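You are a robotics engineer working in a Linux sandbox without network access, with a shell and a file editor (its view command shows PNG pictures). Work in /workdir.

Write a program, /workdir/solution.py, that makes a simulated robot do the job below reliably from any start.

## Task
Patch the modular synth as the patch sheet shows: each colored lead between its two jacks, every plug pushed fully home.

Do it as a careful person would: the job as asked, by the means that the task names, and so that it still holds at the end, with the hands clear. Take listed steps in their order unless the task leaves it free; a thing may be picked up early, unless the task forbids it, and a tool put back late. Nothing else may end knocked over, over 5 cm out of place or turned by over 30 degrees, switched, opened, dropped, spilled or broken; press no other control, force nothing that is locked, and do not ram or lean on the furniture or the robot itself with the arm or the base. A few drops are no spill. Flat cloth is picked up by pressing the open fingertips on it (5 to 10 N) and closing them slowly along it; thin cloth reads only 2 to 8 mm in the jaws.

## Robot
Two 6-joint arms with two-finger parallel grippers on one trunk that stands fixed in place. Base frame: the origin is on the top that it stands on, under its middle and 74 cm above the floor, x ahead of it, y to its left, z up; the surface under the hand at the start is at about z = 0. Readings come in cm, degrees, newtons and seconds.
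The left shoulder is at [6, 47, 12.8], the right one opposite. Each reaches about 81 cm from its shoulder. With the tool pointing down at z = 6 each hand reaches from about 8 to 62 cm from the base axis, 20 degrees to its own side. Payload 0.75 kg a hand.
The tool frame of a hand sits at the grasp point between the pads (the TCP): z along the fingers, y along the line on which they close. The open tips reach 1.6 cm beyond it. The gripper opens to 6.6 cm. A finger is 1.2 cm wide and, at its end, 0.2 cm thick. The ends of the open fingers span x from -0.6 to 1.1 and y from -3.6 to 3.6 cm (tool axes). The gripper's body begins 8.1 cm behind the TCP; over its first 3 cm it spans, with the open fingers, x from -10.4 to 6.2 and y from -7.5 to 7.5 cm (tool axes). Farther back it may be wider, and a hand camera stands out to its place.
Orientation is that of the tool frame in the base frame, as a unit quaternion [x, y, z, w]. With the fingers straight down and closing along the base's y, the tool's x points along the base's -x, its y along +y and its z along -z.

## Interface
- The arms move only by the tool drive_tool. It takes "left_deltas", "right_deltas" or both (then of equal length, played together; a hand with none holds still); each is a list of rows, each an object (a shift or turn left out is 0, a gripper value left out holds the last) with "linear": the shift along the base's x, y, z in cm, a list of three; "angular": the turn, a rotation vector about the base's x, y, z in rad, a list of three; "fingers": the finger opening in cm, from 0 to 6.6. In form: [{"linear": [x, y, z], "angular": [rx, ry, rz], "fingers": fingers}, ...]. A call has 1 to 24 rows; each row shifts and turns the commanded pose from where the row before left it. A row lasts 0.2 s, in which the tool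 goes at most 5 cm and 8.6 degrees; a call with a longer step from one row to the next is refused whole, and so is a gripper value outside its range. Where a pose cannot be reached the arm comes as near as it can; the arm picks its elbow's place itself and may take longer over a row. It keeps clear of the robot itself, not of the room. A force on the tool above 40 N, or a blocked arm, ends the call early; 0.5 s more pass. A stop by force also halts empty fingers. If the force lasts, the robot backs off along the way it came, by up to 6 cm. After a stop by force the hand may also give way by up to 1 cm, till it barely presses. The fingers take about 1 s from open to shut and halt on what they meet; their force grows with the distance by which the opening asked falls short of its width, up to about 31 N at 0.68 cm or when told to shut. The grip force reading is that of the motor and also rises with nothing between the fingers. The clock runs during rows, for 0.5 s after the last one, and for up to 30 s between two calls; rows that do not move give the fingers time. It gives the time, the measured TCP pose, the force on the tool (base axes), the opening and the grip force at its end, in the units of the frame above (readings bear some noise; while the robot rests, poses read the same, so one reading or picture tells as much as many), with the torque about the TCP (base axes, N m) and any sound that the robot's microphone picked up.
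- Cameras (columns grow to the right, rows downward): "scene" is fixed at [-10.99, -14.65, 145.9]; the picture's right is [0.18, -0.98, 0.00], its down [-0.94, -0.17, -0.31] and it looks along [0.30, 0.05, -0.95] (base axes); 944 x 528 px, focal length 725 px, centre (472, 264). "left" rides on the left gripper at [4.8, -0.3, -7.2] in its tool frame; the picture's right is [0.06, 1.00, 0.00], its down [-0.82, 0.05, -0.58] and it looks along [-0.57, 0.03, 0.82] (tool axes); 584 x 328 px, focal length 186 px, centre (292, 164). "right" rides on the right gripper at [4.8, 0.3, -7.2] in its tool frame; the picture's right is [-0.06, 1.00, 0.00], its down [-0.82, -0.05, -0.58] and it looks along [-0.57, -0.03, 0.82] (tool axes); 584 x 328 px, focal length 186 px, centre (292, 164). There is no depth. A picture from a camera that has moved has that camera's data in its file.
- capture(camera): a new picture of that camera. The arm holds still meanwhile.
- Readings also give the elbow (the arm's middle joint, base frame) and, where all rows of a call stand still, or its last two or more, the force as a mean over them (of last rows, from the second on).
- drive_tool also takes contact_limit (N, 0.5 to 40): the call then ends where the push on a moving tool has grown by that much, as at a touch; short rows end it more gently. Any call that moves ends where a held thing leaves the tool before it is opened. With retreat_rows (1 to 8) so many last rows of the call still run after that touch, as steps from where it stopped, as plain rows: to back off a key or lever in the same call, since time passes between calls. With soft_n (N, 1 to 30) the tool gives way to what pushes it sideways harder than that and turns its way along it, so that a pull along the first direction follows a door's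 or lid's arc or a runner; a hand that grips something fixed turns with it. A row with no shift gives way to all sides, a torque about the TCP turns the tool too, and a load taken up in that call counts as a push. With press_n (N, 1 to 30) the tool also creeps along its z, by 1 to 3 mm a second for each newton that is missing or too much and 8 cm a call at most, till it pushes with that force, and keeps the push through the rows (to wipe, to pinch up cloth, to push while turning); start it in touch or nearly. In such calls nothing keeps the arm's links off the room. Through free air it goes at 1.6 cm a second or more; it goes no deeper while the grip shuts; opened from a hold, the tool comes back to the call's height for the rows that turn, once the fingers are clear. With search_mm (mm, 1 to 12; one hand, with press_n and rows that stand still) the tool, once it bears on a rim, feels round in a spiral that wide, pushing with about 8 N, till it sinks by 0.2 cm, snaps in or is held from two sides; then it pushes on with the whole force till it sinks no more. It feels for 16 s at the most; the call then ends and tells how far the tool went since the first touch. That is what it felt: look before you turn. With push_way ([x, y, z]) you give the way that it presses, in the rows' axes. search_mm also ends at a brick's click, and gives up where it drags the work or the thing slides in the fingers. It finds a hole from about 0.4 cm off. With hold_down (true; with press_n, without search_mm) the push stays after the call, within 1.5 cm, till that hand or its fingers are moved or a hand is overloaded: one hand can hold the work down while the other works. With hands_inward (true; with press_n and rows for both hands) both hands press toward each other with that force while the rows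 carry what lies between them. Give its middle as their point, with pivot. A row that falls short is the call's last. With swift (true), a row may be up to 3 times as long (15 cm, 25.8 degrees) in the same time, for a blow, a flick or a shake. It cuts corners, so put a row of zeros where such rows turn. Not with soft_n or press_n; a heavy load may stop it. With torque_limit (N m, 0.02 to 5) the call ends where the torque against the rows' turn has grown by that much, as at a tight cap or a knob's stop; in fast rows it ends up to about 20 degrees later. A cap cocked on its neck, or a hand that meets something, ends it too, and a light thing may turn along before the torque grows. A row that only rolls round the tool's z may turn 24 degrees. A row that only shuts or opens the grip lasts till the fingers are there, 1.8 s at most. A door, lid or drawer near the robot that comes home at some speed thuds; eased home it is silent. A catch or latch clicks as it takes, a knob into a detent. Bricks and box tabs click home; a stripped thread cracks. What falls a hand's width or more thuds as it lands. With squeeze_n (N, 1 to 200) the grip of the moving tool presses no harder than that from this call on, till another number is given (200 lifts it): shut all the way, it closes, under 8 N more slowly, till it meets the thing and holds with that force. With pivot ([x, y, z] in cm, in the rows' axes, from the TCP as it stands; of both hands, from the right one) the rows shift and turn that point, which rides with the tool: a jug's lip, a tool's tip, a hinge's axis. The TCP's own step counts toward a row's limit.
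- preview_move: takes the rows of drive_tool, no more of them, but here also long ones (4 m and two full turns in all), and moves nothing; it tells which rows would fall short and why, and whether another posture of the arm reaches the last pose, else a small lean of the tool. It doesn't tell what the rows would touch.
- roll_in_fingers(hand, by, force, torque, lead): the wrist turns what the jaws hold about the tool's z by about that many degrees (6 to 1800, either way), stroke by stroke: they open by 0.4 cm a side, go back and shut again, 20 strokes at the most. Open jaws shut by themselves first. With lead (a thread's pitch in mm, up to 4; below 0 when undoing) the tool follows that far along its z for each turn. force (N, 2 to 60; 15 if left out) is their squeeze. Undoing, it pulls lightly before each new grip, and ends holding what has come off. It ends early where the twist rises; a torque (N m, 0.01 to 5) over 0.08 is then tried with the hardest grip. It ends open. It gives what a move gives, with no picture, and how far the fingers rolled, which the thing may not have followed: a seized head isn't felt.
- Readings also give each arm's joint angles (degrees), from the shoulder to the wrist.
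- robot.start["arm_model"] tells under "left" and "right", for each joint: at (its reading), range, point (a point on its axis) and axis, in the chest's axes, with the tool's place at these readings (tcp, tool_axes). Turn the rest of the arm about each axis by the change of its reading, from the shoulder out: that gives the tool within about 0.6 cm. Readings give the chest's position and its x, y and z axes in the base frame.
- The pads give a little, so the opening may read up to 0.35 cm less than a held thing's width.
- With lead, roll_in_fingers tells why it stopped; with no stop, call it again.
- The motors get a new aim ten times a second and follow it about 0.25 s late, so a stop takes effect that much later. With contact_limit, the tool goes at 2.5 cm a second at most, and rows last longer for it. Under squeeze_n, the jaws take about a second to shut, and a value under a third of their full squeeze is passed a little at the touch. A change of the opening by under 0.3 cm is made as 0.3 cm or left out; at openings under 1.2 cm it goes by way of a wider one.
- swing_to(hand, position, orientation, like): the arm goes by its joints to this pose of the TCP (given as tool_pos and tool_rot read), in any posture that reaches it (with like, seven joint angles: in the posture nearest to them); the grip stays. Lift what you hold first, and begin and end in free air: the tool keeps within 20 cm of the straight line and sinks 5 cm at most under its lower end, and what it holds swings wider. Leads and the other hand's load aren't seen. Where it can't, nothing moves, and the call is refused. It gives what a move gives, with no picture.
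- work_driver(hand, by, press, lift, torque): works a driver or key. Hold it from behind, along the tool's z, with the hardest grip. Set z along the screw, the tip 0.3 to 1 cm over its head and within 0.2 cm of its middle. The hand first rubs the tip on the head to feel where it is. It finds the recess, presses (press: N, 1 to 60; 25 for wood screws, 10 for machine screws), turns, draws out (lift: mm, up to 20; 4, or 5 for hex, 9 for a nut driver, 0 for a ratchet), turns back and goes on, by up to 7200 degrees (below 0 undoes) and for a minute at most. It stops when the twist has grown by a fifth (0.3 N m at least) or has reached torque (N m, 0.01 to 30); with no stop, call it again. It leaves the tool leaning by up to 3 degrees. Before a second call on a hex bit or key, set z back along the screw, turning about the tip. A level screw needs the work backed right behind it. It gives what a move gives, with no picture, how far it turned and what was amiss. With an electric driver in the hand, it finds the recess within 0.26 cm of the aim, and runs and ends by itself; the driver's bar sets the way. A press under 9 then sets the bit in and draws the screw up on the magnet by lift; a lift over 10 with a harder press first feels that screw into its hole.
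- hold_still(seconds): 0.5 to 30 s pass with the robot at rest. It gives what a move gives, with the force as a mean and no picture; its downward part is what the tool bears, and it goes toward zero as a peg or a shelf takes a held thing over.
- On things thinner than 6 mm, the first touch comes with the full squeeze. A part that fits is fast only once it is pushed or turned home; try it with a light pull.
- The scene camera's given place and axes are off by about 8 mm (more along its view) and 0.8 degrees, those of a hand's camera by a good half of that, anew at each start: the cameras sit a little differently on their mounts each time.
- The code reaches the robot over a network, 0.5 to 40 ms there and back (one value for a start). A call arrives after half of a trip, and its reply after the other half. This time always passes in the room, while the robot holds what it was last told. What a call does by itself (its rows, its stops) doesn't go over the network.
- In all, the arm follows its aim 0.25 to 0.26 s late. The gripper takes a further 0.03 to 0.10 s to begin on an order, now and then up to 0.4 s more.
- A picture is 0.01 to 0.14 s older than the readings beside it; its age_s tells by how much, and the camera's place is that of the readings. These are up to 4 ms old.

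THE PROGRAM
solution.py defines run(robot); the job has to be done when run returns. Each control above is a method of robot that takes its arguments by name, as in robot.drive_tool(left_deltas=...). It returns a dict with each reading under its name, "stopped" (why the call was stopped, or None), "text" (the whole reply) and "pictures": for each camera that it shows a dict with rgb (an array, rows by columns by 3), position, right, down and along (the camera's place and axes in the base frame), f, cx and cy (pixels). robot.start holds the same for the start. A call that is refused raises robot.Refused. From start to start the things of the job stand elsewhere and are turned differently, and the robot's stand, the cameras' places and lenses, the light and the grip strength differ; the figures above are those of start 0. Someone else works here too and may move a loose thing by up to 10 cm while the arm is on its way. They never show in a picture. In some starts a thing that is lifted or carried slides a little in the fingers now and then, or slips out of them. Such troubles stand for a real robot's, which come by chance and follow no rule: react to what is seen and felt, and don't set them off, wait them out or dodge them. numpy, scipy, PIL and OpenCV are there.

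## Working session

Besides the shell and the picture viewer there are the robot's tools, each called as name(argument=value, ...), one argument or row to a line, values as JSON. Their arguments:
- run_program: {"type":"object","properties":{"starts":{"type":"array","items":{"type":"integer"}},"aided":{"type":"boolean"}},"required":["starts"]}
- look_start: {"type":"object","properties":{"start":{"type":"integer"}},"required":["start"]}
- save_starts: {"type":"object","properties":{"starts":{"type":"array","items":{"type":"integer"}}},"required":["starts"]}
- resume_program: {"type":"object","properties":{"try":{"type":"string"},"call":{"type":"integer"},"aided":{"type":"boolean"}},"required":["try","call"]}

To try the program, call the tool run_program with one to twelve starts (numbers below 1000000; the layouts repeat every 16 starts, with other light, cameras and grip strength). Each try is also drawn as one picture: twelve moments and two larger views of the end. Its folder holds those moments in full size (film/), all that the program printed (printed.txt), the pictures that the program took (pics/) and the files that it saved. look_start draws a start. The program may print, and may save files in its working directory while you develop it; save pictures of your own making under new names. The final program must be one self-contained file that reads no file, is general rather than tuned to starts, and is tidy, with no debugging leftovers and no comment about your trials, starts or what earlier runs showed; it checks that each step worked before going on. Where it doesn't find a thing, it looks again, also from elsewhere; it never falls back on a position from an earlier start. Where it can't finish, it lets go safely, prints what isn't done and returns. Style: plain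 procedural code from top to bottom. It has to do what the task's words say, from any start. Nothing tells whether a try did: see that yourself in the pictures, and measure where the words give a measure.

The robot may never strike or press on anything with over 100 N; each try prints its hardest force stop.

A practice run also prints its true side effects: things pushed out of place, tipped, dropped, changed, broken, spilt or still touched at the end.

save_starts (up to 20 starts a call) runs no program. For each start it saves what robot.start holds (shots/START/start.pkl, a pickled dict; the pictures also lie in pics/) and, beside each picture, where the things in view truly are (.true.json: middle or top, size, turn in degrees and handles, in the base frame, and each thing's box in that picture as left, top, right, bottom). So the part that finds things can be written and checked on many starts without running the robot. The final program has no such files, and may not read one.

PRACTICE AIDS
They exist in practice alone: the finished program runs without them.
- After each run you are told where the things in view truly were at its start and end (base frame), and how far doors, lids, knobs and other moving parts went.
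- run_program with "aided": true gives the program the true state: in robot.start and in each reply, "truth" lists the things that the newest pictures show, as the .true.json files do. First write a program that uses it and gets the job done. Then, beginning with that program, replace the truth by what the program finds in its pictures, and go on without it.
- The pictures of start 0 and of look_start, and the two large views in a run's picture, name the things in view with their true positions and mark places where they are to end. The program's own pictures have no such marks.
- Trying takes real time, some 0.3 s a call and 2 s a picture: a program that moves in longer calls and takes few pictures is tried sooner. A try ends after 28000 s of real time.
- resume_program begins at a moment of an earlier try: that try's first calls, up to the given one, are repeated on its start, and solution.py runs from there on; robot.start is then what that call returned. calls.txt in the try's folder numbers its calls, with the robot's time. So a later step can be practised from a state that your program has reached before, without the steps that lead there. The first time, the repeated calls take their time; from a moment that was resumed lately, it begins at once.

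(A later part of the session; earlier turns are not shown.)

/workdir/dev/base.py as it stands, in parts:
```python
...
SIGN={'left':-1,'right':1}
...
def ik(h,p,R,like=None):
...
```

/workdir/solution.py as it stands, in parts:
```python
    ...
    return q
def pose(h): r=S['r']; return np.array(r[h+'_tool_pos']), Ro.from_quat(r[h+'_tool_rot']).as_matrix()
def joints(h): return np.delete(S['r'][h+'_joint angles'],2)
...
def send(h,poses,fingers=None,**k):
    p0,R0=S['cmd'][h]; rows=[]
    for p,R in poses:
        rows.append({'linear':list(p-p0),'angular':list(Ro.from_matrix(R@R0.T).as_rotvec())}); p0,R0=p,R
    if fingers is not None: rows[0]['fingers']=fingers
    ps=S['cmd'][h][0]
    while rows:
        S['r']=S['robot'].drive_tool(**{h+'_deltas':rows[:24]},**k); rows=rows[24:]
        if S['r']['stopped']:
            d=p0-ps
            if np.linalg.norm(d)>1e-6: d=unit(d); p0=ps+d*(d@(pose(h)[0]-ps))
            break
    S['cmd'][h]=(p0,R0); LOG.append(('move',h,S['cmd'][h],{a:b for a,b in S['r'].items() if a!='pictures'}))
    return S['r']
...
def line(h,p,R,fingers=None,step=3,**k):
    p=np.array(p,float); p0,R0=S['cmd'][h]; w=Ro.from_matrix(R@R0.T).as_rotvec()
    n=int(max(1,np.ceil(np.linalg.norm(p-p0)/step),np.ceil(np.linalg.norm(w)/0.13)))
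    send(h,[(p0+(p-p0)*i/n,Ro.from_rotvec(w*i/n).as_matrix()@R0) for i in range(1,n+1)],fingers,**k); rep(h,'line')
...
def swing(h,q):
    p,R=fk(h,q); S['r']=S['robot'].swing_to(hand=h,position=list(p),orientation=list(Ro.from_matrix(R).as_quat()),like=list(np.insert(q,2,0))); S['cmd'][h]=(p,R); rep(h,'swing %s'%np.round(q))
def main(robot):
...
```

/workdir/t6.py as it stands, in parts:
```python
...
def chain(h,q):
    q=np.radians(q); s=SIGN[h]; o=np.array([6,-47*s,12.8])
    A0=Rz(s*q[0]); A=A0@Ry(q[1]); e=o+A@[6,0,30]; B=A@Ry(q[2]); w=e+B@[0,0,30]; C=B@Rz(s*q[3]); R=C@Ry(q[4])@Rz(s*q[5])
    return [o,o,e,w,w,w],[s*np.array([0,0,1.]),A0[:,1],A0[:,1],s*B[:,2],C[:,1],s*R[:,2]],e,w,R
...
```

View /workdir/v/a.png

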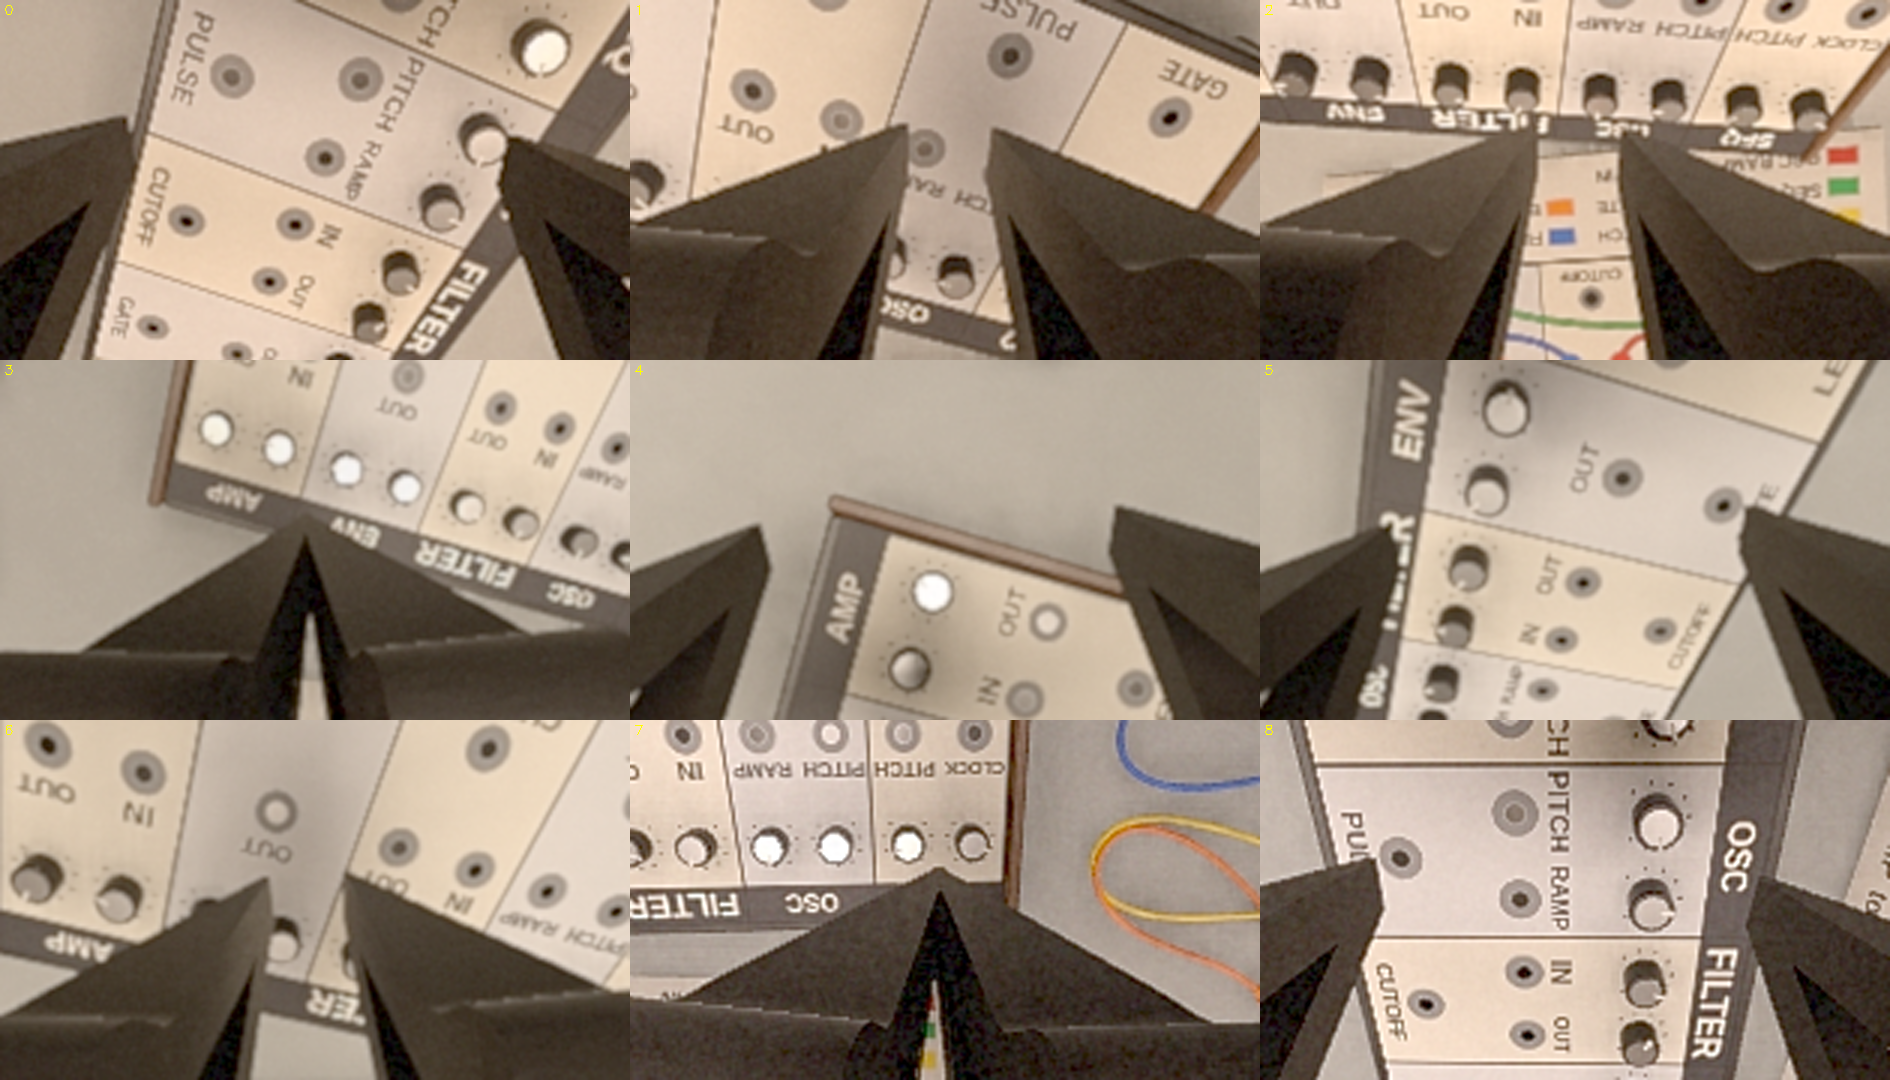

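```bash
cd /workdir; cat > t9.py <<'EOF'
from dev.data import *
from dev.base import *
exec(open('t6.py').read().split('for mode')[0].split("d[6]>.8]")[1])
np.set_printoptions(suppress=True,precision=2,linewidth=220)
def tau(h,r):
    q=np.delete(r[h+'_joint angles'],2); pts,ax,e,w,R=chain(h,q); p=w+19.97*R[:,2]
    F=np.array(r[h+'_wrist_force']); T=np.array(r[h+'_wrist_torque'])
    return q,np.array([a@(np.cross((p-o)/100,F)+T) for o,a in zip(pts,ax)])
h='right'
L=pickle.load(open(f'runs/008_start0/log.pkl','rb')); M=[e for e in L if e[0]=='move']
E=[];T=[]
for e in M:
    q,t=tau(h,e[3]); E.append(ik(h,*e[2])-q); T.append(t); print(q,E[-1],t,e[3][h+'_wrist_force'],e[3][h+'_tool_pos'])
E=np.array(E)[-16:];T=np.array(T)[-16:]
print([np.polyfit(T[:,j],E[:,j],1) for j in range(6)])
for run in ['011_start2','011_start9']:
  L=pickle.load(open(f'runs/{run}/log.pkl','rb'))
  for h in SIGN:
    M=[e for e in L if e[0]=='move' and e[1]==h][2:-1]
    T=np.array([tau(h,e[3])[1] for e in M]); print(run,h,T[12:24].mean(0),T[30:].mean(0))
EOF
python3 t9.py
```

```text
[ 80.3  12.2 114.9 -70.9  52.  111.2] [-0.61 -0.22 -0.87  0.11 -0.35 -0.03] [-0.15  1.42  1.31  0.5  -0.12  0.02] [-0.1, -1.1, -3.4] [27.9, -7.36, 11.21]
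[ 75.   13.9 110.5 -71.   48.7 107.4] [-0.57  0.92 -1.   -0.29 -0.57 -0.15] [-0.54 -0.49  1.08  0.42  0.81  0.1 ] [-2.0, -4.8, 1.1] [31.57, -6.35, 12.05]
[ 74.6  14.9 109.2 -71.   48.3 106.8] [-0.71  0.94 -0.94 -0.28 -0.53 -0.01] [-0.58  0.19  1.46  0.58  0.7   0.13] [-1.8, -4.5, -0.4] [31.98, -5.85, 11.96]
[ 74.4  15.  109.2 -71.1  48.1 106.8] [-0.67  0.83 -0.79 -0.35 -0.5   0.11] [-0.47 -0.33  1.11  0.44  0.73  0.1 ] [-2.0, -4.5, 0.8] [32.07, -5.81, 11.87]
[ 74.4  15.  109.2 -71.1  48.  106.8] [-0.72  0.64 -0.56 -0.4  -0.44  0.14] [-0.13 -0.13  0.63  0.33  0.35  0.1 ] [-1.4, -2.3, 0.3] [32.11, -5.79, 11.88]
[ 74.3  15.  109.2 -71.3  47.9 106.8] [-0.61  0.4  -0.24 -0.27 -0.37  0.25] [-0.05  0.11 -0.07  0.03  0.01  0.04] [0.2, 0.5, -0.2] [32.15, -5.79, 11.92]
[ 74.2  15.  109.2 -71.1  47.7 106.7] [-0.51  0.4  -0.24 -0.47 -0.17  0.35] [ 0.5   0.25 -0.44 -0.05 -0.34  0.05] [0.0, 2.3, -0.6] [32.21, -5.83, 11.86]
[ 74.1  15.  109.2 -71.2  47.6 106.7] [-0.28  0.62  0.23 -0.93 -0.18  1.29] [ 0.84 -0.33 -0.94 -0.26 -0.43 -0.05] [-0.3, 2.8, 0.8] [32.22, -5.81, 11.85]
[ 74.1  15.  109.8 -71.9  47.4 107.9] [-0.15  0.83  0.13 -0.8  -0.09  1.05] [ 0.61 -0.86 -1.36 -0.41 -0.32 -0.03] [0.2, 2.8, 1.9] [32.19, -5.98, 11.62]
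[ 74.1  15.  110.  -72.4  47.4 108.5] [ 0.01  1.25  0.1  -0.76 -0.14  1.26] [-0.21 -0.98 -1.22 -0.47  0.   -0.05] [1.5, 1.6, 2.2] [32.21, -5.99, 11.6]
[ 74.1  15.2 110.1 -73.1  47.4 109.4] [ 0.19  1.48  0.14 -0.5  -0.16  1.17] [-0.26 -2.35 -1.68 -0.63  0.3  -0.04] [0.7, -0.1, 5.1] [32.28, -5.95, 11.56]
[ 74.2  15.4 110.2 -73.9  47.4 110.3] [ 0.35  1.65  0.29 -0.15 -0.14  1.15] [-0.04 -3.48 -2.63 -0.96  0.36 -0.02] [0.5, 0.5, 7.4] [32.3, -5.88, 11.56]
[ 74.3  15.5 110.2 -74.5  47.6 111.2] [ 0.5   1.84  0.67 -0.04 -0.33  1.2 ] [-0.43 -4.46 -3.18 -1.22  0.62 -0.04] [1.1, -0.2, 9.5] [32.31, -5.85, 11.55]
[ 74.4  15.5 110.6 -75.4  47.6 112.3] [ 0.66  2.1   0.7   0.36 -0.32  1.08] [-0.19 -5.49 -4.2  -1.57  0.63 -0.06] [1.2, 0.9, 11.7] [32.31, -5.87, 11.55]
[ 74.6  15.5 110.8 -76.1  47.8 113.2] [ 0.72  2.39  0.89  0.57 -0.49  1.14] [-0.65 -6.95 -5.5  -2.02  0.85 -0.03] [2.7, 1.5, 14.8] [32.25, -5.84, 11.53]
[ 74.7  15.6 110.9 -76.8  47.9 114.1] [ 0.8   2.57  1.19  0.75 -0.62  1.19] [-0.72 -7.54 -5.66 -2.15  1.09 -0.1 ] [2.4, 0.7, 16.2] [32.27, -5.82, 11.53]
[ 74.7  15.6 111.3 -77.7  47.9 115.2] [ 1.01  2.84  1.23  1.11 -0.64  1.08] [-1.07 -8.63 -6.62 -2.53  1.34 -0.07] [3.5, 1.1, 18.4] [32.25, -5.85, 11.52]
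[ 74.9  15.6 111.6 -78.3  48.1 116.1] [ 1.    3.15  1.29  1.2  -0.85  1.12] [-0.95 -9.08 -6.87 -2.52  1.43 -0.  ] [3.0, 1.0, 19.4] [32.2, -5.89, 11.49]
[ 75.1  16.5 112.1 -78.6  48.1 117.2] [ 0.94  2.63  1.05  1.   -0.89  0.9 ] [-1.23 -7.53 -5.81 -2.19  1.34 -0.02] [3.8, 1.2, 16.1] [32.0, -6.04, 10.56]
[ 75.2  16.7 112.1 -79.1  48.3 117.7] [ 0.8   3.03  0.93  1.04 -1.22  1.03] [-1.57 -8.94 -5.67 -2.18  2.06 -0.01] [2.3, -2.5, 19.3] [32.03, -5.99, 10.56]
[ 75.2  16.8 112.1 -79.7  48.3 118.5] [ 0.77  3.47  0.91  1.15 -1.35  0.92] [ -1.5  -10.69  -6.    -2.34   2.6   -0.04] [0.5, -5.3, 23.2] [32.05, -5.92, 10.53]
[ 75.2  17.  112.1 -80.3  48.4 119.1] [ 0.75  3.74  1.02  1.2  -1.58  1.09] [ -1.44 -10.97  -5.65  -2.23   2.86  -0.06] [-0.7, -6.9, 23.9] [32.15, -5.89, 10.51]
[ 75.2  17.1 112.1 -80.8  48.5 119.8] [ 0.83  4.06  1.22  1.18 -1.73  1.24] [ -2.02 -12.06  -6.38  -2.48   3.23  -0.03] [0.4, -7.3, 26.2] [32.19, -5.84, 10.51]
[array([-0.43,  0.26]), array([-0.27,  0.69]), array([-0.2 , -0.11]), array([-0.95, -1.16]), array([-0.48, -0.13]), array([-1.12,  1.07])]
011_start2 left [ 0.13  1.22  1.03  0.33 -0.03  0.01] [-0.01 -0.7  -0.75 -0.27 -0.06 -0.04]
011_start2 right [ 0.13  1.27  1.08  0.36 -0.07  0.03] [-0.15 -0.76 -0.83 -0.29  0.   -0.02]
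011_start9 left [ 0.24  1.22  0.92  0.33 -0.14  0.03] [-0.19 -0.6  -0.58 -0.22  0.04 -0.02]
011_start9 right [ 0.13  1.2   1.06  0.35 -0.04  0.02] [-0.08 -0.76 -0.81 -0.31 -0.02 -0.06]
```

```bash
mkdir -p /workdir/src; cd /workdir; cat > src/a_model.py <<'EOF'
"""Patches the modular synth as the patch sheet shows. Lengths are in cm, joint angles in degrees.

The hand cameras calibrate both arms on the synth's printed panel and read the sheet. Each plug is then
picked up, stood in its jack, let go and pushed home on its shoulder.
"""
import cv2
import numpy as np
from scipy.spatial.transform import Rotation

HANDS = ('left', 'right')
SIDE = {'left': 1, 'right': -1}
UP = np.array([0., 0., 1.])

# Arm: joint ranges kept to, half the play that friction leaves, and the give of each joint (degrees per N m).
LOW = np.array([-150, -85, 16, -170, 10, -172])
HIGH = np.array([150, 68, 163, 170, 122, 172])
PLAY = np.array([.25, .48, .40, .12, .04, .08])
GIVE = np.array([.45, .27, .21, .95, .5, 1.1])
PAD = np.array([0, 0, 1.1])
TIP_CORNER = np.array([.7, 0, 1.6])

# Panel frame: origin in the middle of the panel's face, x toward the knobs, y to the left.
PANEL_Z = 6.2
UPPER, LOWER = -1.2, -5.8
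JACKS = {'SEQ CLOCK': (UPPER, 15.75), 'SEQ PITCH': (UPPER, 12.25), 'SEQ GATE': (LOWER, 14),
         'OSC PITCH': (UPPER, 8.75), 'OSC RAMP': (UPPER, 5.25), 'OSC PULSE': (LOWER, 7),
         'FILTER IN': (UPPER, 1.75), 'FILTER OUT': (UPPER, -1.75), 'FILTER CUTOFF': (LOWER, 0),
         'ENV OUT': (UPPER, -7), 'ENV GATE': (LOWER, -7),
         'AMP IN': (UPPER, -12.25), 'AMP OUT': (UPPER, -15.75), 'AMP LEVEL': (LOWER, -14)}
KNOBS = np.array([(4., y) for y in np.arange(-15.75, 16, 3.5)])
RING_RADIUS, KNOB_RADIUS = .85, .83

# A plug is a pair: the root of its pin and the way that the pin points.
PIN, BODY_END, GRIP_AT = 3., 3.2, 2.1

S = {}


def unit(v):
    return np.asarray(v, float) / (np.linalg.norm(v) + 1e-12)


def rz(degrees):
    c, s = np.cos(np.radians(degrees)), np.sin(np.radians(degrees))
    return np.array([[c, -s, 0], [s, c, 0], [0, 0, 1]])


def ry(degrees):
    c, s = np.cos(np.radians(degrees)), np.sin(np.radians(degrees))
    return np.array([[c, 0, s], [0, 1, 0], [-s, 0, c]])


def turn(vector):
    return cv2.Rodrigues(np.asarray(vector, float))[0]


def turn_of(matrix):
    return Rotation.from_matrix(matrix).as_rotvec()


def bearing(v):
    return np.degrees(np.arctan2(v[1], v[0]))


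def wrap(degrees):
    return (degrees + 180) % 360 - 180


def frame(z, x):
    z = unit(z)
    x = unit(x - z * np.dot(x, z))
    return np.c_[x, np.cross(z, x), z]


def shoulder(hand):
    return np.array([6, 47 * SIDE[hand], 12.8])


def chain(hand, q):
    """The joints' points and axes, and the tool's pose."""
    s = -SIDE[hand]
    upper = rz(s * q[0]) @ ry(q[1])
    fore = upper @ ry(q[2])
    rolled = fore @ rz(s * q[3])
    axes = rolled @ ry(q[4]) @ rz(s * q[5])
    base = shoulder(hand)
    elbow = base + upper @ [6, 0, 30]
    wrist = elbow + 30 * fore[:, 2]
    return ([base, base, elbow, wrist, wrist, wrist],
            [s * UP, upper[:, 1], upper[:, 1], s * fore[:, 2], rolled[:, 1], s * axes[:, 2]],
            (wrist + 19.97 * axes[:, 2], axes))


def forward(hand, q):
    return chain(hand, q)[2]


def inverse(hand, point, axes, slack=0.):
    """Joint angles for a pose of the tool, or None where it is out of range."""
    s = -SIDE[hand]
    w = point - 19.97 * axes[:, 2] - shoulder(hand)
    link, crank = np.hypot(6, 30), np.degrees(np.arctan2(6, 30))
    c = (w @ w - link ** 2 - 900) / (60 * link)
    if abs(c) > 1:
        return None
    bend = np.arccos(c)
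    lift = np.degrees(np.arctan2(np.hypot(w[0], w[1]), w[2]) - np.arctan2(30 * np.sin(bend), link + 30 * c))
    bend = np.degrees(bend)
    m = (rz(bearing(w)) @ ry(lift + bend)).T @ axes
    q = np.array([s * bearing(w), lift - crank, bend + crank, s * bearing(m[:2, 2]),
                  np.degrees(np.arccos(np.clip(m[2, 2], -1, 1))), s * bearing([-m[2, 0], m[2, 1]])])
    return q if np.all(q > LOW - slack) and np.all(q < HIGH + slack) else None


def errors(hand, state=None):
    """The arm's calibration: six joint offsets, the camera's shift and the camera's turn on its mount."""
    first = 3 + 12 * HANDS.index(hand)
    return (S['state'] if state is None else state)[first:first + 12]


def read_joints(hand):
    return np.delete(S['reading'][hand + '_joint angles'], 2)


def joints(hand):
    return read_joints(hand) + errors(hand)[:6]


def tool(hand):
    return forward(hand, joints(hand))


def opening(hand):
    return S['reading'][hand + '_width']


def mount(hand, state=None):
    """The camera's pose in the tool frame."""
    e = errors(hand, state)
    place, axes = S['mount'][hand]
    return place + e[6:9], turn(np.radians(e[9:])) @ axes


def camera(hand, read, state=None):
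    point, axes = forward(hand, read + errors(hand, state)[:6])
    place, tilt = mount(hand, state)
    return point + axes @ place, axes @ tilt


def panel(state=None):
    x, y, yaw = (S['state'] if state is None else state)[:3]
    return np.array([x, y, PANEL_Z]), rz(yaw)


def on_panel(x, y, z=0.):
    origin, axes = panel()
    return origin + axes @ [x, y, z]


def jack_point(name):
    return on_panel(*JACKS[name])
EOF
cat > src/b_motion.py <<'EOF'


def box_distance(points, low, high):
    d = np.maximum(np.subtract(low, points), points - high)
    return np.linalg.norm(np.maximum(d, 0), axis=-1) + np.minimum(d.max(-1), 0)


def rod_distance(points, a, b):
    way = np.subtract(b, a)
    t = np.clip((points - a) @ way / (way @ way), 0, 1)
    return np.linalg.norm(points - a - t[..., None] * way, axis=-1)


def room_distance(points, skip=None):
    """How far points are from the synth, the plugs in it, the sheet and the robot's own stand."""
    origin, axes = panel()
    local = (points - origin) @ axes
    d = [box_distance(local, [-9.2, -18.5, -20], [9.2, 18.5, .1]),
         box_distance(local, [3.1, -16.7, -1], [4.9, 16.7, 1.4]),
         rod_distance(points, [0, 0, 0], [0, 0, 3]) - 5.2, rod_distance(points, [0, 0, 0], [-4, 0, 80]) - 3.2]
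    d += [rod_distance(points, shoulder(h) * [1, 1, 0] - 9 * UP, shoulder(h) - 10 * UP) - 11 for h in HANDS]
    d += [rod_distance(local, JACKS[j] + (0,), JACKS[j] + (3.4,)) - .7 for j in S['standing'] if j != skip]
    if S['sheet'] is not None:
        origin, axes, size = S['sheet']
        d.append(box_distance((points - origin) @ axes, [-size[0], -size[1], -15], [size[0], size[1], 0]))
    return np.min(d, axis=0)


def hand_spheres(width):
    half = [(.1, width / 2 + .2, 1., .6), (.1, width / 2 + .7, -1.2, .9), (.1, width / 2 + 1.4, -3.6, 1.4),
            (.1, width / 2 + 2, -6.2, 1.9), (0, 5.6, -9.8, 2.2), (0, 2.4, -10, 2.6), (4.7, .6, -8.4, 1.5),
            (-9.5, 1.4, -10.3, .8), (-10.3, 1.4, -11.6, .8), (-7, .5, -12.4, 1.8), (0, 0, -14.5, 3.5), (0, 0, -20, 4)]
    return np.array(half + [(x, -y, z, r) for x, y, z, r in half[:-2]])


def clearance(hand, q, width, held=None, skip=None, low=False):
    """The least gap between the arm and the room. With low, the fingers may come down to the table."""
    points, _, (tcp, axes) = chain(hand, q)
    spheres = hand_spheres(width)
    if held is not None:
        spheres = np.vstack([spheres, np.r_[held[0] + (PIN - .3) * held[1], .3]])
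    middle = np.vstack([tcp + spheres[:, :3] @ axes.T, np.linspace(points[3], points[2], 4)[1:]])
    radius = np.r_[spheres[:, 3], 3.5, 3.5, 4]
    height = middle[:, 2] + (np.r_[spheres[:, 2], -20, -20, -20] > -4) * 10 * low
    return (np.minimum(room_distance(middle, skip), height) - radius).min()


def drive(hand, aims, fingers=None, **options):
    """Sends the hand through poses given as the motors read them; tells why it stopped early, if it did."""
    while aims:
        point, axes = S['aim'][hand]
        rows = []
        for p, r in aims[:24]:
            count = int(max(np.linalg.norm(p - point) / 4.8, np.linalg.norm(turn_of(r @ axes.T)) / .145)) + 1
            if rows and len(rows) + count > 24:
                break
            rows += [{'linear': list((p - point) / count), 'angular': list(turn_of(r @ axes.T) / count)}] * count
            point, axes = aims.pop(0)
        if fingers is not None:
            rows[0] = dict(rows[0], fingers=fingers)
        S['reading'] = S['robot'].drive_tool(**{hand + '_deltas': rows[:24]}, **options)
        S['aim'][hand] = point, axes
        if S['reading']['stopped']:
            anchor(hand)
            return S['reading']['stopped']
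    return None


def anchor(hand):
    """Takes the place where the hand has come to rest as the start of its next move."""
    S['aim'][hand] = forward(hand, read_joints(hand) + S['slack'][hand])


def follow(hand, path, fingers=None, free=True, **options):
    """Moves through true joint angles, leading each joint by the play that its friction takes up."""
    last, slack, aims = joints(hand), S['slack'][hand], []
    for q in path:
        moving = np.abs(q - last) > .07
        slack = np.where(moving, PLAY * np.sign(q - last), slack)
        last = np.where(moving, q, last)
        aims.append(forward(hand, last - errors(hand)[:6] + slack))
    S['slack'][hand] = slack
    stopped = drive(hand, aims, fingers, **options)
    if free:
        anchor(hand)
    return stopped


def grip(hand, width):
    return drive(hand, [S['aim'][hand]], width)


def spaced(hand, path, speed):
    """Samples a fine path into rows, at that many cm a second, starting and ending gently."""
    poses = [forward(hand, q) for q in path]
    steps = [max(np.linalg.norm(b[0] - a[0]) / (speed * .2), np.linalg.norm(turn_of(b[1] @ a[1].T)) / .13,
                 np.abs(qb - qa).max() / 10, 1e-6) for a, b, qa, qb in zip(poses, poses[1:], path, path[1:])]
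    times = np.r_[0, np.cumsum(steps)]
    rates = np.r_[.5, np.ones(max(int(np.ceil(times[-1] - 1.2)), 0)), .5, .2]
    at = np.cumsum(rates) / rates.sum() * times[-1]
    return list(np.array([np.interp(at, times, column) for column in np.transpose(path)]).T)


def sweep(start, end):
    return list(np.linspace(start, end, int(np.abs(end - start).max() / 4) + 2))


def straight(hand, start, end):
    """Joint angles along a straight line between two poses, or None where a part of it is out of reach."""
    twist = turn_of(end[1] @ start[1].T)
    count = int(max(np.linalg.norm(end[0] - start[0]) / 1.5, np.linalg.norm(twist) / .08)) + 2
    path = [inverse(hand, start[0] + t * (end[0] - start[0]), turn(t * twist) @ start[1], 2.5)
            for t in np.linspace(0, 1, count)]
    if any(q is None for q in path) or np.abs(np.diff(path, axis=0)).max() > 40:
        return None
    return path


def slide(hand, point, axes=None, speed=10, **options):
    """Moves the tool along a straight line; tells whether it got through."""
    now = tool(hand)
    path = straight(hand, now, (point, now[1] if axes is None else axes))
    return path is not None and not follow(hand, spaced(hand, path, speed), **options)


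def settle(hand, point, axes, tolerance=.1, at=PAD):
    """Corrects the tool until its point `at` rests where that pose puts it."""
    q = inverse(hand, point, axes, 2.5)
    for attempt in range(5):
        p, r = tool(hand)
        miss = np.linalg.norm(p + r @ at - point - axes @ at)
        if miss < tolerance * (1 + attempt / 4) or q is None or follow(hand, [q]):
            break
    return miss


def raised(hand, q, height):
    """A way up from a posture to that height, drawing in toward the shoulder where the arm is too short."""
    point, axes = forward(hand, q)
    if point[2] >= height:
        return [q]
    inward = unit((shoulder(hand) - point) * [1, 1, 0])
    for share in (0, .25, .5, 1):
        path = straight(hand, (point, axes), (point + (height - point[2]) * (UP + share * inward), axes))
        if path is not None:
            return path
    return [q]


def route(hand, start, goal, width, held=None, height=0):
    """A path between two postures that keeps off the room, over a higher way where the direct one does not."""
    best = None
    ends = min(clearance(hand, q, width, held) for q in (start, goal))
    for z in [height] + [z for z in (14, 19, 24, 30, 36) if z > height]:
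        out, back = raised(hand, start, z), raised(hand, goal, z)
        path = out + sweep(out[-1], back[-1]) + back[::-1]
        gap = min(clearance(hand, q, width, held) for q in path)
        if best is None or gap > best[0] + .2:
            best = gap, path
        if gap > min(2.5, ends - .3):
            break
    return best[1] if best[0] > min(.8, ends - .3) else None


def travel(hand, goal, fingers=None, speed=20, held=None, height=0):
    """Moves to a posture by a clear route; tells whether it got there."""
    if goal is None:
        return False
    path = route(hand, joints(hand), goal, max(opening(hand), fingers or 0), held, height)
    return path is not None and not follow(hand, spaced(hand, path, speed), fingers)


def park(hand):
    goal = inverse(hand, np.array([27, 48 * SIDE[hand], 27.]), frame([.25, 0, -1], [-1, 0, 0]))
    if np.abs(joints(hand) - goal).max() > 8:
        travel(hand, goal, height=22)


def use(hand):
    """Gets the other arm out of this one's way."""
    park(HANDS[1 - HANDS.index(hand)])
EOF
cat > src/c_panel.py <<'EOF'


def look(hand):
    """A picture from the hand, with the camera's calibrated pose in the base frame."""
    picture = S['robot'].capture(camera=hand)['pictures'][hand]
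    view = {key: picture[key] for key in ('rgb', 'f', 'cx', 'cy')}
    view.update(hand=hand, read=read_joints(hand), width=opening(hand))
    view['pose'] = camera(hand, view['read'])
    return view


def project(view, points, pose=None):
    place, axes = pose or view['pose']
    local = (points - place) @ axes
    return local[..., :2] / np.maximum(local[..., 2:], 1e-3) * view['f'] + [view['cx'] - .5, view['cy'] - .5]


def ray(view, pixel):
    return view['pose'][1] @ unit([pixel[0] + .5 - view['cx'], pixel[1] + .5 - view['cy'], view['f']])


def sample(image, pixels):
    """Values of an image between its pixels; NaN outside it."""
    where = np.clip(pixels, -10, 5000).astype('f4')
    values = cv2.remap(image, where if where.ndim == 3 else where.reshape(1, -1, 2), None, cv2.INTER_LINEAR,
                       borderValue=(np.nan,) * 4)
    return values.reshape(pixels.shape[:-1] + image.shape[2:])


def contrast(image, size):
    """The image's detail up to that size, with strong and weak contrast brought nearer to each other."""
    known = np.isfinite(image).astype('f4')
    fine, broad = [cv2.GaussianBlur(np.nan_to_num(image), (0, 0), s) / (cv2.GaussianBlur(known, (0, 0), s) + 1e-6)
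                   for s in (size / 5, size)]
    return np.tanh((fine - broad) / .2) * known


def panel_drawing(eye, step, scale, yaw):
    """The panel from above as an eye at that place sees it, in logarithms of brightness."""
    rows, columns = 2 * int(12 / step), 2 * int(23 / step)
    image = np.full((2 * rows, 2 * columns), -.3, 'f4')
    size = 2 * scale / step

    def pixel(p):
        return np.round([columns - .5, rows - .5] - size * (np.array(p) @ rz(yaw)[:2, :2].T)[..., ::-1]).astype(int)

    boxes = [(-9.1, 9.1, -18.5, 18.5, -1.2), (-8.3, 6.3, -17.5, 17.5, 0)]
    for x0, x1, y0, y1, value in boxes + [(-8.3, 6.3, y, y, -1.) for y in (-10.5, -3.5, 3.5, 10.5)]:
        cv2.fillConvexPoly(image, pixel([(x0, y0), (x0, y1), (x1, y1), (x1, y0)]), value)
    for jack in JACKS.values():
        cv2.circle(image, tuple(pixel(jack)), int(RING_RADIUS * size), -.8, -1)
    for knob in KNOBS:
        top = knob + (knob - eye[:2]) * 1.3 / max(eye[2] - 1.3, 1)
        cv2.line(image, tuple(pixel(knob)), tuple(pixel(top)), -1.2, int(2 * KNOB_RADIUS * size))
    return cv2.resize(image, (columns, rows), interpolation=cv2.INTER_AREA)


def match_panel(view, pose, reach, yaws, scales, step):
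    """Camera poses in the panel frame under which the picture best matches the panel's drawing, best first."""
    place, axes = pose
    rows, columns = int((12 + reach) / step), int((23 + reach) / step)
    x, y = np.meshgrid((rows - .5 - np.arange(2 * rows)) * step, (columns - .5 - np.arange(2 * columns)) * step,
                       indexing='ij')
    ground = np.stack([x, y, 0 * x], -1)
    flat = sample(np.log(view['rgb'].astype('f4').mean(2) + 12), project(view, ground, pose))
    flat = contrast(flat, 1 / step) * np.clip(2.5 * place[2] / np.linalg.norm(ground - place, axis=2), 0, 1)
    found = []
    for yaw in yaws:
        for scale in scales:
            drawing = contrast(panel_drawing(place, step, scale, yaw), 1 / step)
            score = cv2.matchTemplate(flat.astype('f4'), drawing, cv2.TM_CCORR) / scale
            at = np.unravel_index(score.argmax(), score.shape)
            shift = np.r_[((np.array(score.shape) - 1) / 2 - at) * step, 0]
            found.append((score[at], (rz(-yaw) @ (place - shift) / scale, rz(-yaw) @ axes)))
    return [pose for _, pose in sorted(found, key=lambda item: -item[0])]


def panel_marks(eye):
    """Points on the panel's edges and lines: place, way to the brighter side, and kind (a jack's number, or less)."""
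    marks = []
    for number, jack in enumerate(JACKS.values()):
        marks += [(jack + RING_RADIUS * way, way, number) for way in (rz(a)[:2, 0] for a in np.arange(16) * 22.5)]
    for x in np.arange(-7.9, 6.1, .5):
        marks += [((x, y), (0, 1), -1) for y in (-10.5, -3.5, 3.5, 10.5)]
        marks += [((x, 17.46 * s), (0, -s), -2) for s in (-1, 1)]
    for y in np.arange(-17, 17.1, .5):
        marks.append(((-8.31, y), (1, 0), -2))
        sight = (6.3, y) + np.linspace(0, min(1, 1.5 / eye[2]), 8)[:, None, None] * (eye[:2] - (6.3, y))
        if np.linalg.norm(sight - KNOBS, axis=2).min() > KNOB_RADIUS + .3:
            marks.append(((6.31, y), (-1, 0), -2))
    for knob in KNOBS[np.linalg.norm(eye[:2] - KNOBS, axis=1) > .5 * eye[2]]:
        ways = [rz(bearing(eye[:2] - knob) + a)[:2, 0] for a in (-56, -28, 0, 28, 56)]
        marks += [(knob + KNOB_RADIUS * way, way, -2) for way in ways]
    places, ways, kinds = zip(*marks)
    return np.c_[places, np.zeros(len(marks))], np.c_[ways, np.zeros(len(marks))], np.array(kinds)


def fit_marks(view, pose, marks, spread, spans):
    """Pulls a camera pose onto the edges seen near the marks.

    Gives the pose, its information matrix, the number of jacks that fit and the share of marks that fit.
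    """
    grey = cv2.GaussianBlur(view['rgb'].astype('f4').mean(2), (0, 0), .6)
    places, ways, kinds = marks
    place, axes = pose
    prior = np.repeat([spread ** -2, (spread / 35) ** -2], 3)
    offsets = np.arange(-14, 14.1, .5)
    every = np.arange(len(places))
    for span in spans:
        pixels, along, across = [project(view, places + .01 * d, (place, axes))
                                 for d in (0, np.cross(UP, ways), ways)]
        normal = (along - pixels)[:, ::-1] * [1, -1]
        normal /= np.linalg.norm(normal, axis=1)[:, None] + 1e-9
        gain = ((across - pixels) * normal).sum(1) / .01
        normal, gain = normal * np.sign(gain)[:, None], np.abs(gain)
        profile = sample(grey, pixels[:, None] + offsets[:, None] * normal[:, None])
        before, middle, after, at = profile[:, :-6], profile[:, 3:-3], profile[:, 6:], offsets[3:-3]
        level = np.fmax.reduce(profile[:, 18:-18], axis=1)[:, None] + 15
        strength = np.nan_to_num(np.where(kinds[:, None] == -1, 2 * (np.minimum(before, after) - middle),
                                          profile[:, 4:-2] - profile[:, 2:-4] + .3 * (after - before)) / level)
        peaks = (strength >= np.roll(strength, -1, 1)) & (strength > np.roll(strength, 1, 1))
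        reach = np.clip(gain * span, 1.2, 11)[:, None]
        score = np.minimum(strength, .3) * peaks * (np.abs(at) <= reach) * np.exp(-.5 * (at / reach) ** 2)
        best = np.clip(score.argmax(1), 1, len(at) - 2)
        a, b, c = (strength[every, best + k] for k in (-1, 0, 1))
        seen = (np.isfinite(profile[:, 22:-22]).all(1) & (gain > 1.3) & (level[:, 0] > 50)
                & ((places - place) @ axes[:, 2] > 2))
        used = seen & (score[every, best] > .06)
        edges = (pixels + (at[best] + .25 * (a - c) / np.minimum(a - 2 * b + c, -1e-6))[:, None] * normal)[used]
        noise = .35 + .03 * gain[used]
        for _ in range(4):
            misses = [((project(view, places[used], (place + d[:3], turn(d[3:]) @ axes)) - edges)
                       * normal[used]).sum(1) for d in np.vstack([np.zeros(6), np.eye(6) * 1e-4])]
            miss, slope = misses[0], (np.array(misses[1:]) - misses[0]) / 1e-4
            weight = .25 / (noise * (1 + (miss / (noise + .4 * gain[used] * (span - .2))) ** 2 / 2)) ** 2
            information = slope * weight @ slope.T
            gone = np.r_[place - pose[0], turn_of(axes @ pose[1].T)]
            step = np.linalg.solve(information + np.diag(prior), -slope @ (weight * miss) - prior * gone)
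            place, axes = place + step[:3], turn(step[3:]) @ axes
    good = kinds[used][np.abs(miss) < 2 * noise]
    return (place, axes), information, np.sum(np.bincount(good[good >= 0]) >= 10), len(good) / max(seen.sum(), 1)


def learn(miss_of, noise):
    """Updates the estimate of the synth's place and the arms' errors by one measurement (a Kalman step)."""
    start, doubt = S['state'], S['doubt']
    state = start
    for _ in range(3):
        miss = miss_of(state)
        slope = np.transpose([(miss_of(state + d) - miss) / 1e-3 for d in np.eye(len(state)) * 1e-3])
        gain = doubt @ slope.T @ np.linalg.inv(slope @ doubt @ slope.T + noise)
        state = start - gain @ (miss + slope @ (start - state))
    S['state'], S['doubt'] = state, doubt - gain @ slope @ doubt


def eye_over_panel(view, state=None):
    origin, axes = panel(state)
    place, tilt = camera(view['hand'], view['read'], state)
    return axes.T @ (place - origin), axes.T @ tilt


def track_panel(view, wide=False, note=True):
    """Finds the panel in a picture. Sets the picture's pose by it and, with note, learns from it."""
    expected = eye_over_panel(view)
    if expected[0][2] < 1.5:
        return False

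    def guesses():
        if not wide:
            yield expected, .5, (.4, .3, .2, .2)
        search = (26, range(-40, 41, 4), (.94, 1.03), .3) if wide else (3, (-5, -2.5, 0, 2.5, 5), (.9, .95, 1, 1.05, 1.11), .2)
        for pose in match_panel(view, expected, *search)[:3]:
            yield pose, 2, (.9, .9, .7, .7, .5, .3, .2, .2)

    for guess, spread, spans in guesses():
        pose, information, jacks, share = fit_marks(view, guess, panel_marks(guess[0]), spread, spans)
        if share > .62 and jacks >= (6 if wide else 2):
            break
    else:
        return False

    def miss_of(state):
        place, axes = eye_over_panel(view, state)
        return np.r_[place - pose[0], turn_of(axes @ pose[1].T)]

    if wide and np.abs(miss_of(S['state'])[:2]).max() > 1.5:
        S['doubt'][:3], S['doubt'][:, :3] = 0, 0
        S['doubt'][:3, :3] = np.diag([20., 20., 30.]) ** 2
    if note:
        learn(miss_of, np.linalg.inv(information + np.eye(6)) + np.diag(np.repeat([.12, .005], 3) ** 2))
    origin, axes = panel()
    view['pose'] = origin + axes @ pose[0], axes @ pose[1]
    return True


def learn_fingertips(hand, views):
    """Calibrates the camera's mount on the corners of the open fingers, which stay put from picture to picture."""
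    grey = np.percentile([v['rgb'].mean(2) for v in views], 70, axis=0).astype('f4')
    view = views[0]
    for side in (-1, 1):
        corner = TIP_CORNER + [0, side * 3.3, 0]
        guess = project(view, corner, mount(hand))
        grid = guess + np.stack(np.meshgrid(*[np.arange(-32, 32, .25)] * 2), -1)
        patch = sample(grey, grid)
        dark = patch < (np.percentile(patch, 5) + np.percentile(patch, 70)) / 2
        _, labels, stats, _ = cv2.connectedComponentsWithStats(dark.astype('u1'))
        if len(stats) < 2:
            continue
        finger = grid[labels == 1 + stats[1:, 4].argmax()]
        seen = finger[np.argmax(finger @ [-.62 * side, -.78])]
        if np.abs(seen - guess).max() < 30:
            learn(lambda state: project(view, corner, mount(hand, state)) - seen, np.eye(2) * .8 ** 2)
        dev('tip', hand, side, seen, guess)


def facing(heading, lean):
    """The tool's axes with the fingers dipping by `lean` below the level and the camera underneath."""
    return rz(heading) @ ry(lean) @ frame([1, 0, 0], [0, 0, -1])


def aimed(hand, target, distance, axes, tilt=14):
    """The posture with these axes from which the camera sees the target that many degrees above its middle."""
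    place, eye = mount(hand)
    sight = axes @ eye @ [0, -np.sin(np.radians(tilt)), np.cos(np.radians(tilt))]
    return inverse(hand, target - distance * sight - axes @ place, axes)


def calibrate(hand):
    """Views the panel from several sides; tells whether it was found often enough."""
    side, views, found = SIDE[hand], [], 0
    for y, distance, heading, lean, roll in ((4, 27, 0, 96, 0), (6, 22, 45, 75, 0), (9, 20, 10, 105, 20), (4, 21, 80, 92, 0),
                                             (7, 19, 15, 70, -22), (-3, 20, 30, 58, 15), (8, 17, 5, 55, 0),
                                             (2, 26, 50, 85, 0)):
        axes = facing(S['state'][2] - side * heading, lean) @ rz(side * roll)
        goal = aimed(hand, on_panel(-2, side * y), distance, axes)
        if goal is not None and clearance(hand, goal, 6.6) > 2.5 and travel(hand, goal, 6.6):
            views.append(look(hand))
            found += (found > 0 and track_panel(views[-1])) or track_panel(views[-1], wide=True)
    if len(views) > 2:
        learn_fingertips(hand, views)
    return found >= 3


def begin(robot):
    start = robot.start
    S.update(robot=robot, reading=start, standing={}, home=set(), sheet=None, mount={}, aim={},
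             slack={hand: np.zeros(6) for hand in HANDS}, state=np.r_[31., np.zeros(26)],
             doubt=np.diag(np.r_[20, 20, 30, [.9, .9, .9, 1.8, 1.8, 2.5, .45, .45, .45, .45, .45, .45] * 2] ** 2))
    for hand in HANDS:
        picture = start['pictures'][hand]
        axes = Rotation.from_quat(start[hand + '_tool_rot']).as_matrix()
        eye = Rotation.from_matrix(np.c_[picture['right'], picture['down'], picture['along']]).as_matrix()
        S['mount'][hand] = axes.T @ np.subtract(picture['position'], start[hand + '_tool_pos']), axes.T @ eye
        anchor(hand)
EOF
cat > src/z_dev.py <<'EOF'


import pickle, glob, os, time
LOG=[]; CALLS=[0]
def fmt(a):
    if isinstance(a,np.ndarray): return np.array2string(a,precision=2,suppress_small=True,max_line_width=300)
    if isinstance(a,(float,np.floating)): return '%.2f'%a
    if isinstance(a,(tuple,list)): return '('+' '.join(fmt(b) for b in a)+')'
    return str(a)
def dev(*a):
    with open('dev.txt','a') as f: f.write('[%d %.0fs] '%(CALLS[0],S['reading']['time'])+' '.join(fmt(b) for b in a)+'\n')
class Spy:
    def __init__(s,r): s.r=r; s.start=r.start; s.Refused=r.Refused
    def __getattr__(s,n):
        def call(**k):
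            r=getattr(s.r,n)(**k); CALLS[0]+=1
            if r.get('truth') is not None and n=='capture': S['truth']=r['truth']
            if n=='capture': LOG.append(dict(call=CALLS[0],cam=k['camera'],truth=r.get('truth'),state=S['state'].copy(),reading={a:b for a,b in S['reading'].items() if a not in('pictures','truth')},held=S.get('held'),standing=dict(S['standing']),mount=S['mount'],pic={a:b for a,b in r['pictures'][k['camera']].items() if a!='rgb'}))
            else:
                extra=[l for l in r['text'].split('\n') if l.strip() and not l.startswith(('left','right','chest','time','truth'))]
                if extra: dev('   >>',str(extra)[:400])
            return r
        return call
def checkpoint(tag):
    dev('== checkpoint',tag)
    os.makedirs('ck',exist_ok=True)
    pickle.dump({k:v for k,v in S.items() if k!='robot' and k!='reading'}|{'key':key_of(S['reading']),'calls':CALLS[0]},open('ck/%04d.pkl'%CALLS[0],'wb'))
    pickle.dump(LOG,open('log.pkl','wb'))
def key_of(r): return np.r_[r['left_tool_pos'],r['right_tool_pos'],r['time']/20]
_begin=begin
def begin(robot):
    robot=Spy(robot)
    if robot.start.get('time',1)==0: return _begin(robot)
    now=robot.start if 'left_tool_pos' in robot.start else robot.r.hold_still(seconds=0.5)
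    cks=[pickle.load(open(f,'rb')) for f in sorted(glob.glob('/workdir/runs/*/ck/*.pkl'))[-600:]]
    ck=min(cks[::-1],key=lambda c:np.abs(c['key']-key_of(now)).max())
    S.update(ck); S.update(robot=robot,reading=now,resumed=True); CALLS[0]=ck['calls']+(now is not robot.start)
    dev('resumed',np.abs(ck['key']-key_of(now)).max())
_run=run
def run(robot):
    try: _run(robot)
    finally: pickle.dump(LOG,open('log.pkl','wb'))
EOF
cat > src/x1.py <<'EOF'


def run(robot):
    begin(robot)
    sy=[t for t in robot.start['truth'] if t['name']=='modular synth']
    for hand in HANDS:
        use(hand)
        ok=calibrate(hand)
        dev(hand,ok,S['state'][:3],errors(hand),np.sqrt(np.diag(S['doubt']))[:3],errors(hand,np.sqrt(np.diag(S['doubt']))))
        print(hand,ok,np.round(S['state'][:3],2))
    park('right'); checkpoint('cal')
EOF
cat > mk.sh <<'EOF'
cd /workdir; cat $(for f in "$@"; do ls src/$f*.py; done) src/z_dev.py > solution.py; python3 -c "import ast;ast.parse(open('solution.py').read())"
EOF
sh mk.sh a_ b_ c_ x1
```

```text
(no output)
```

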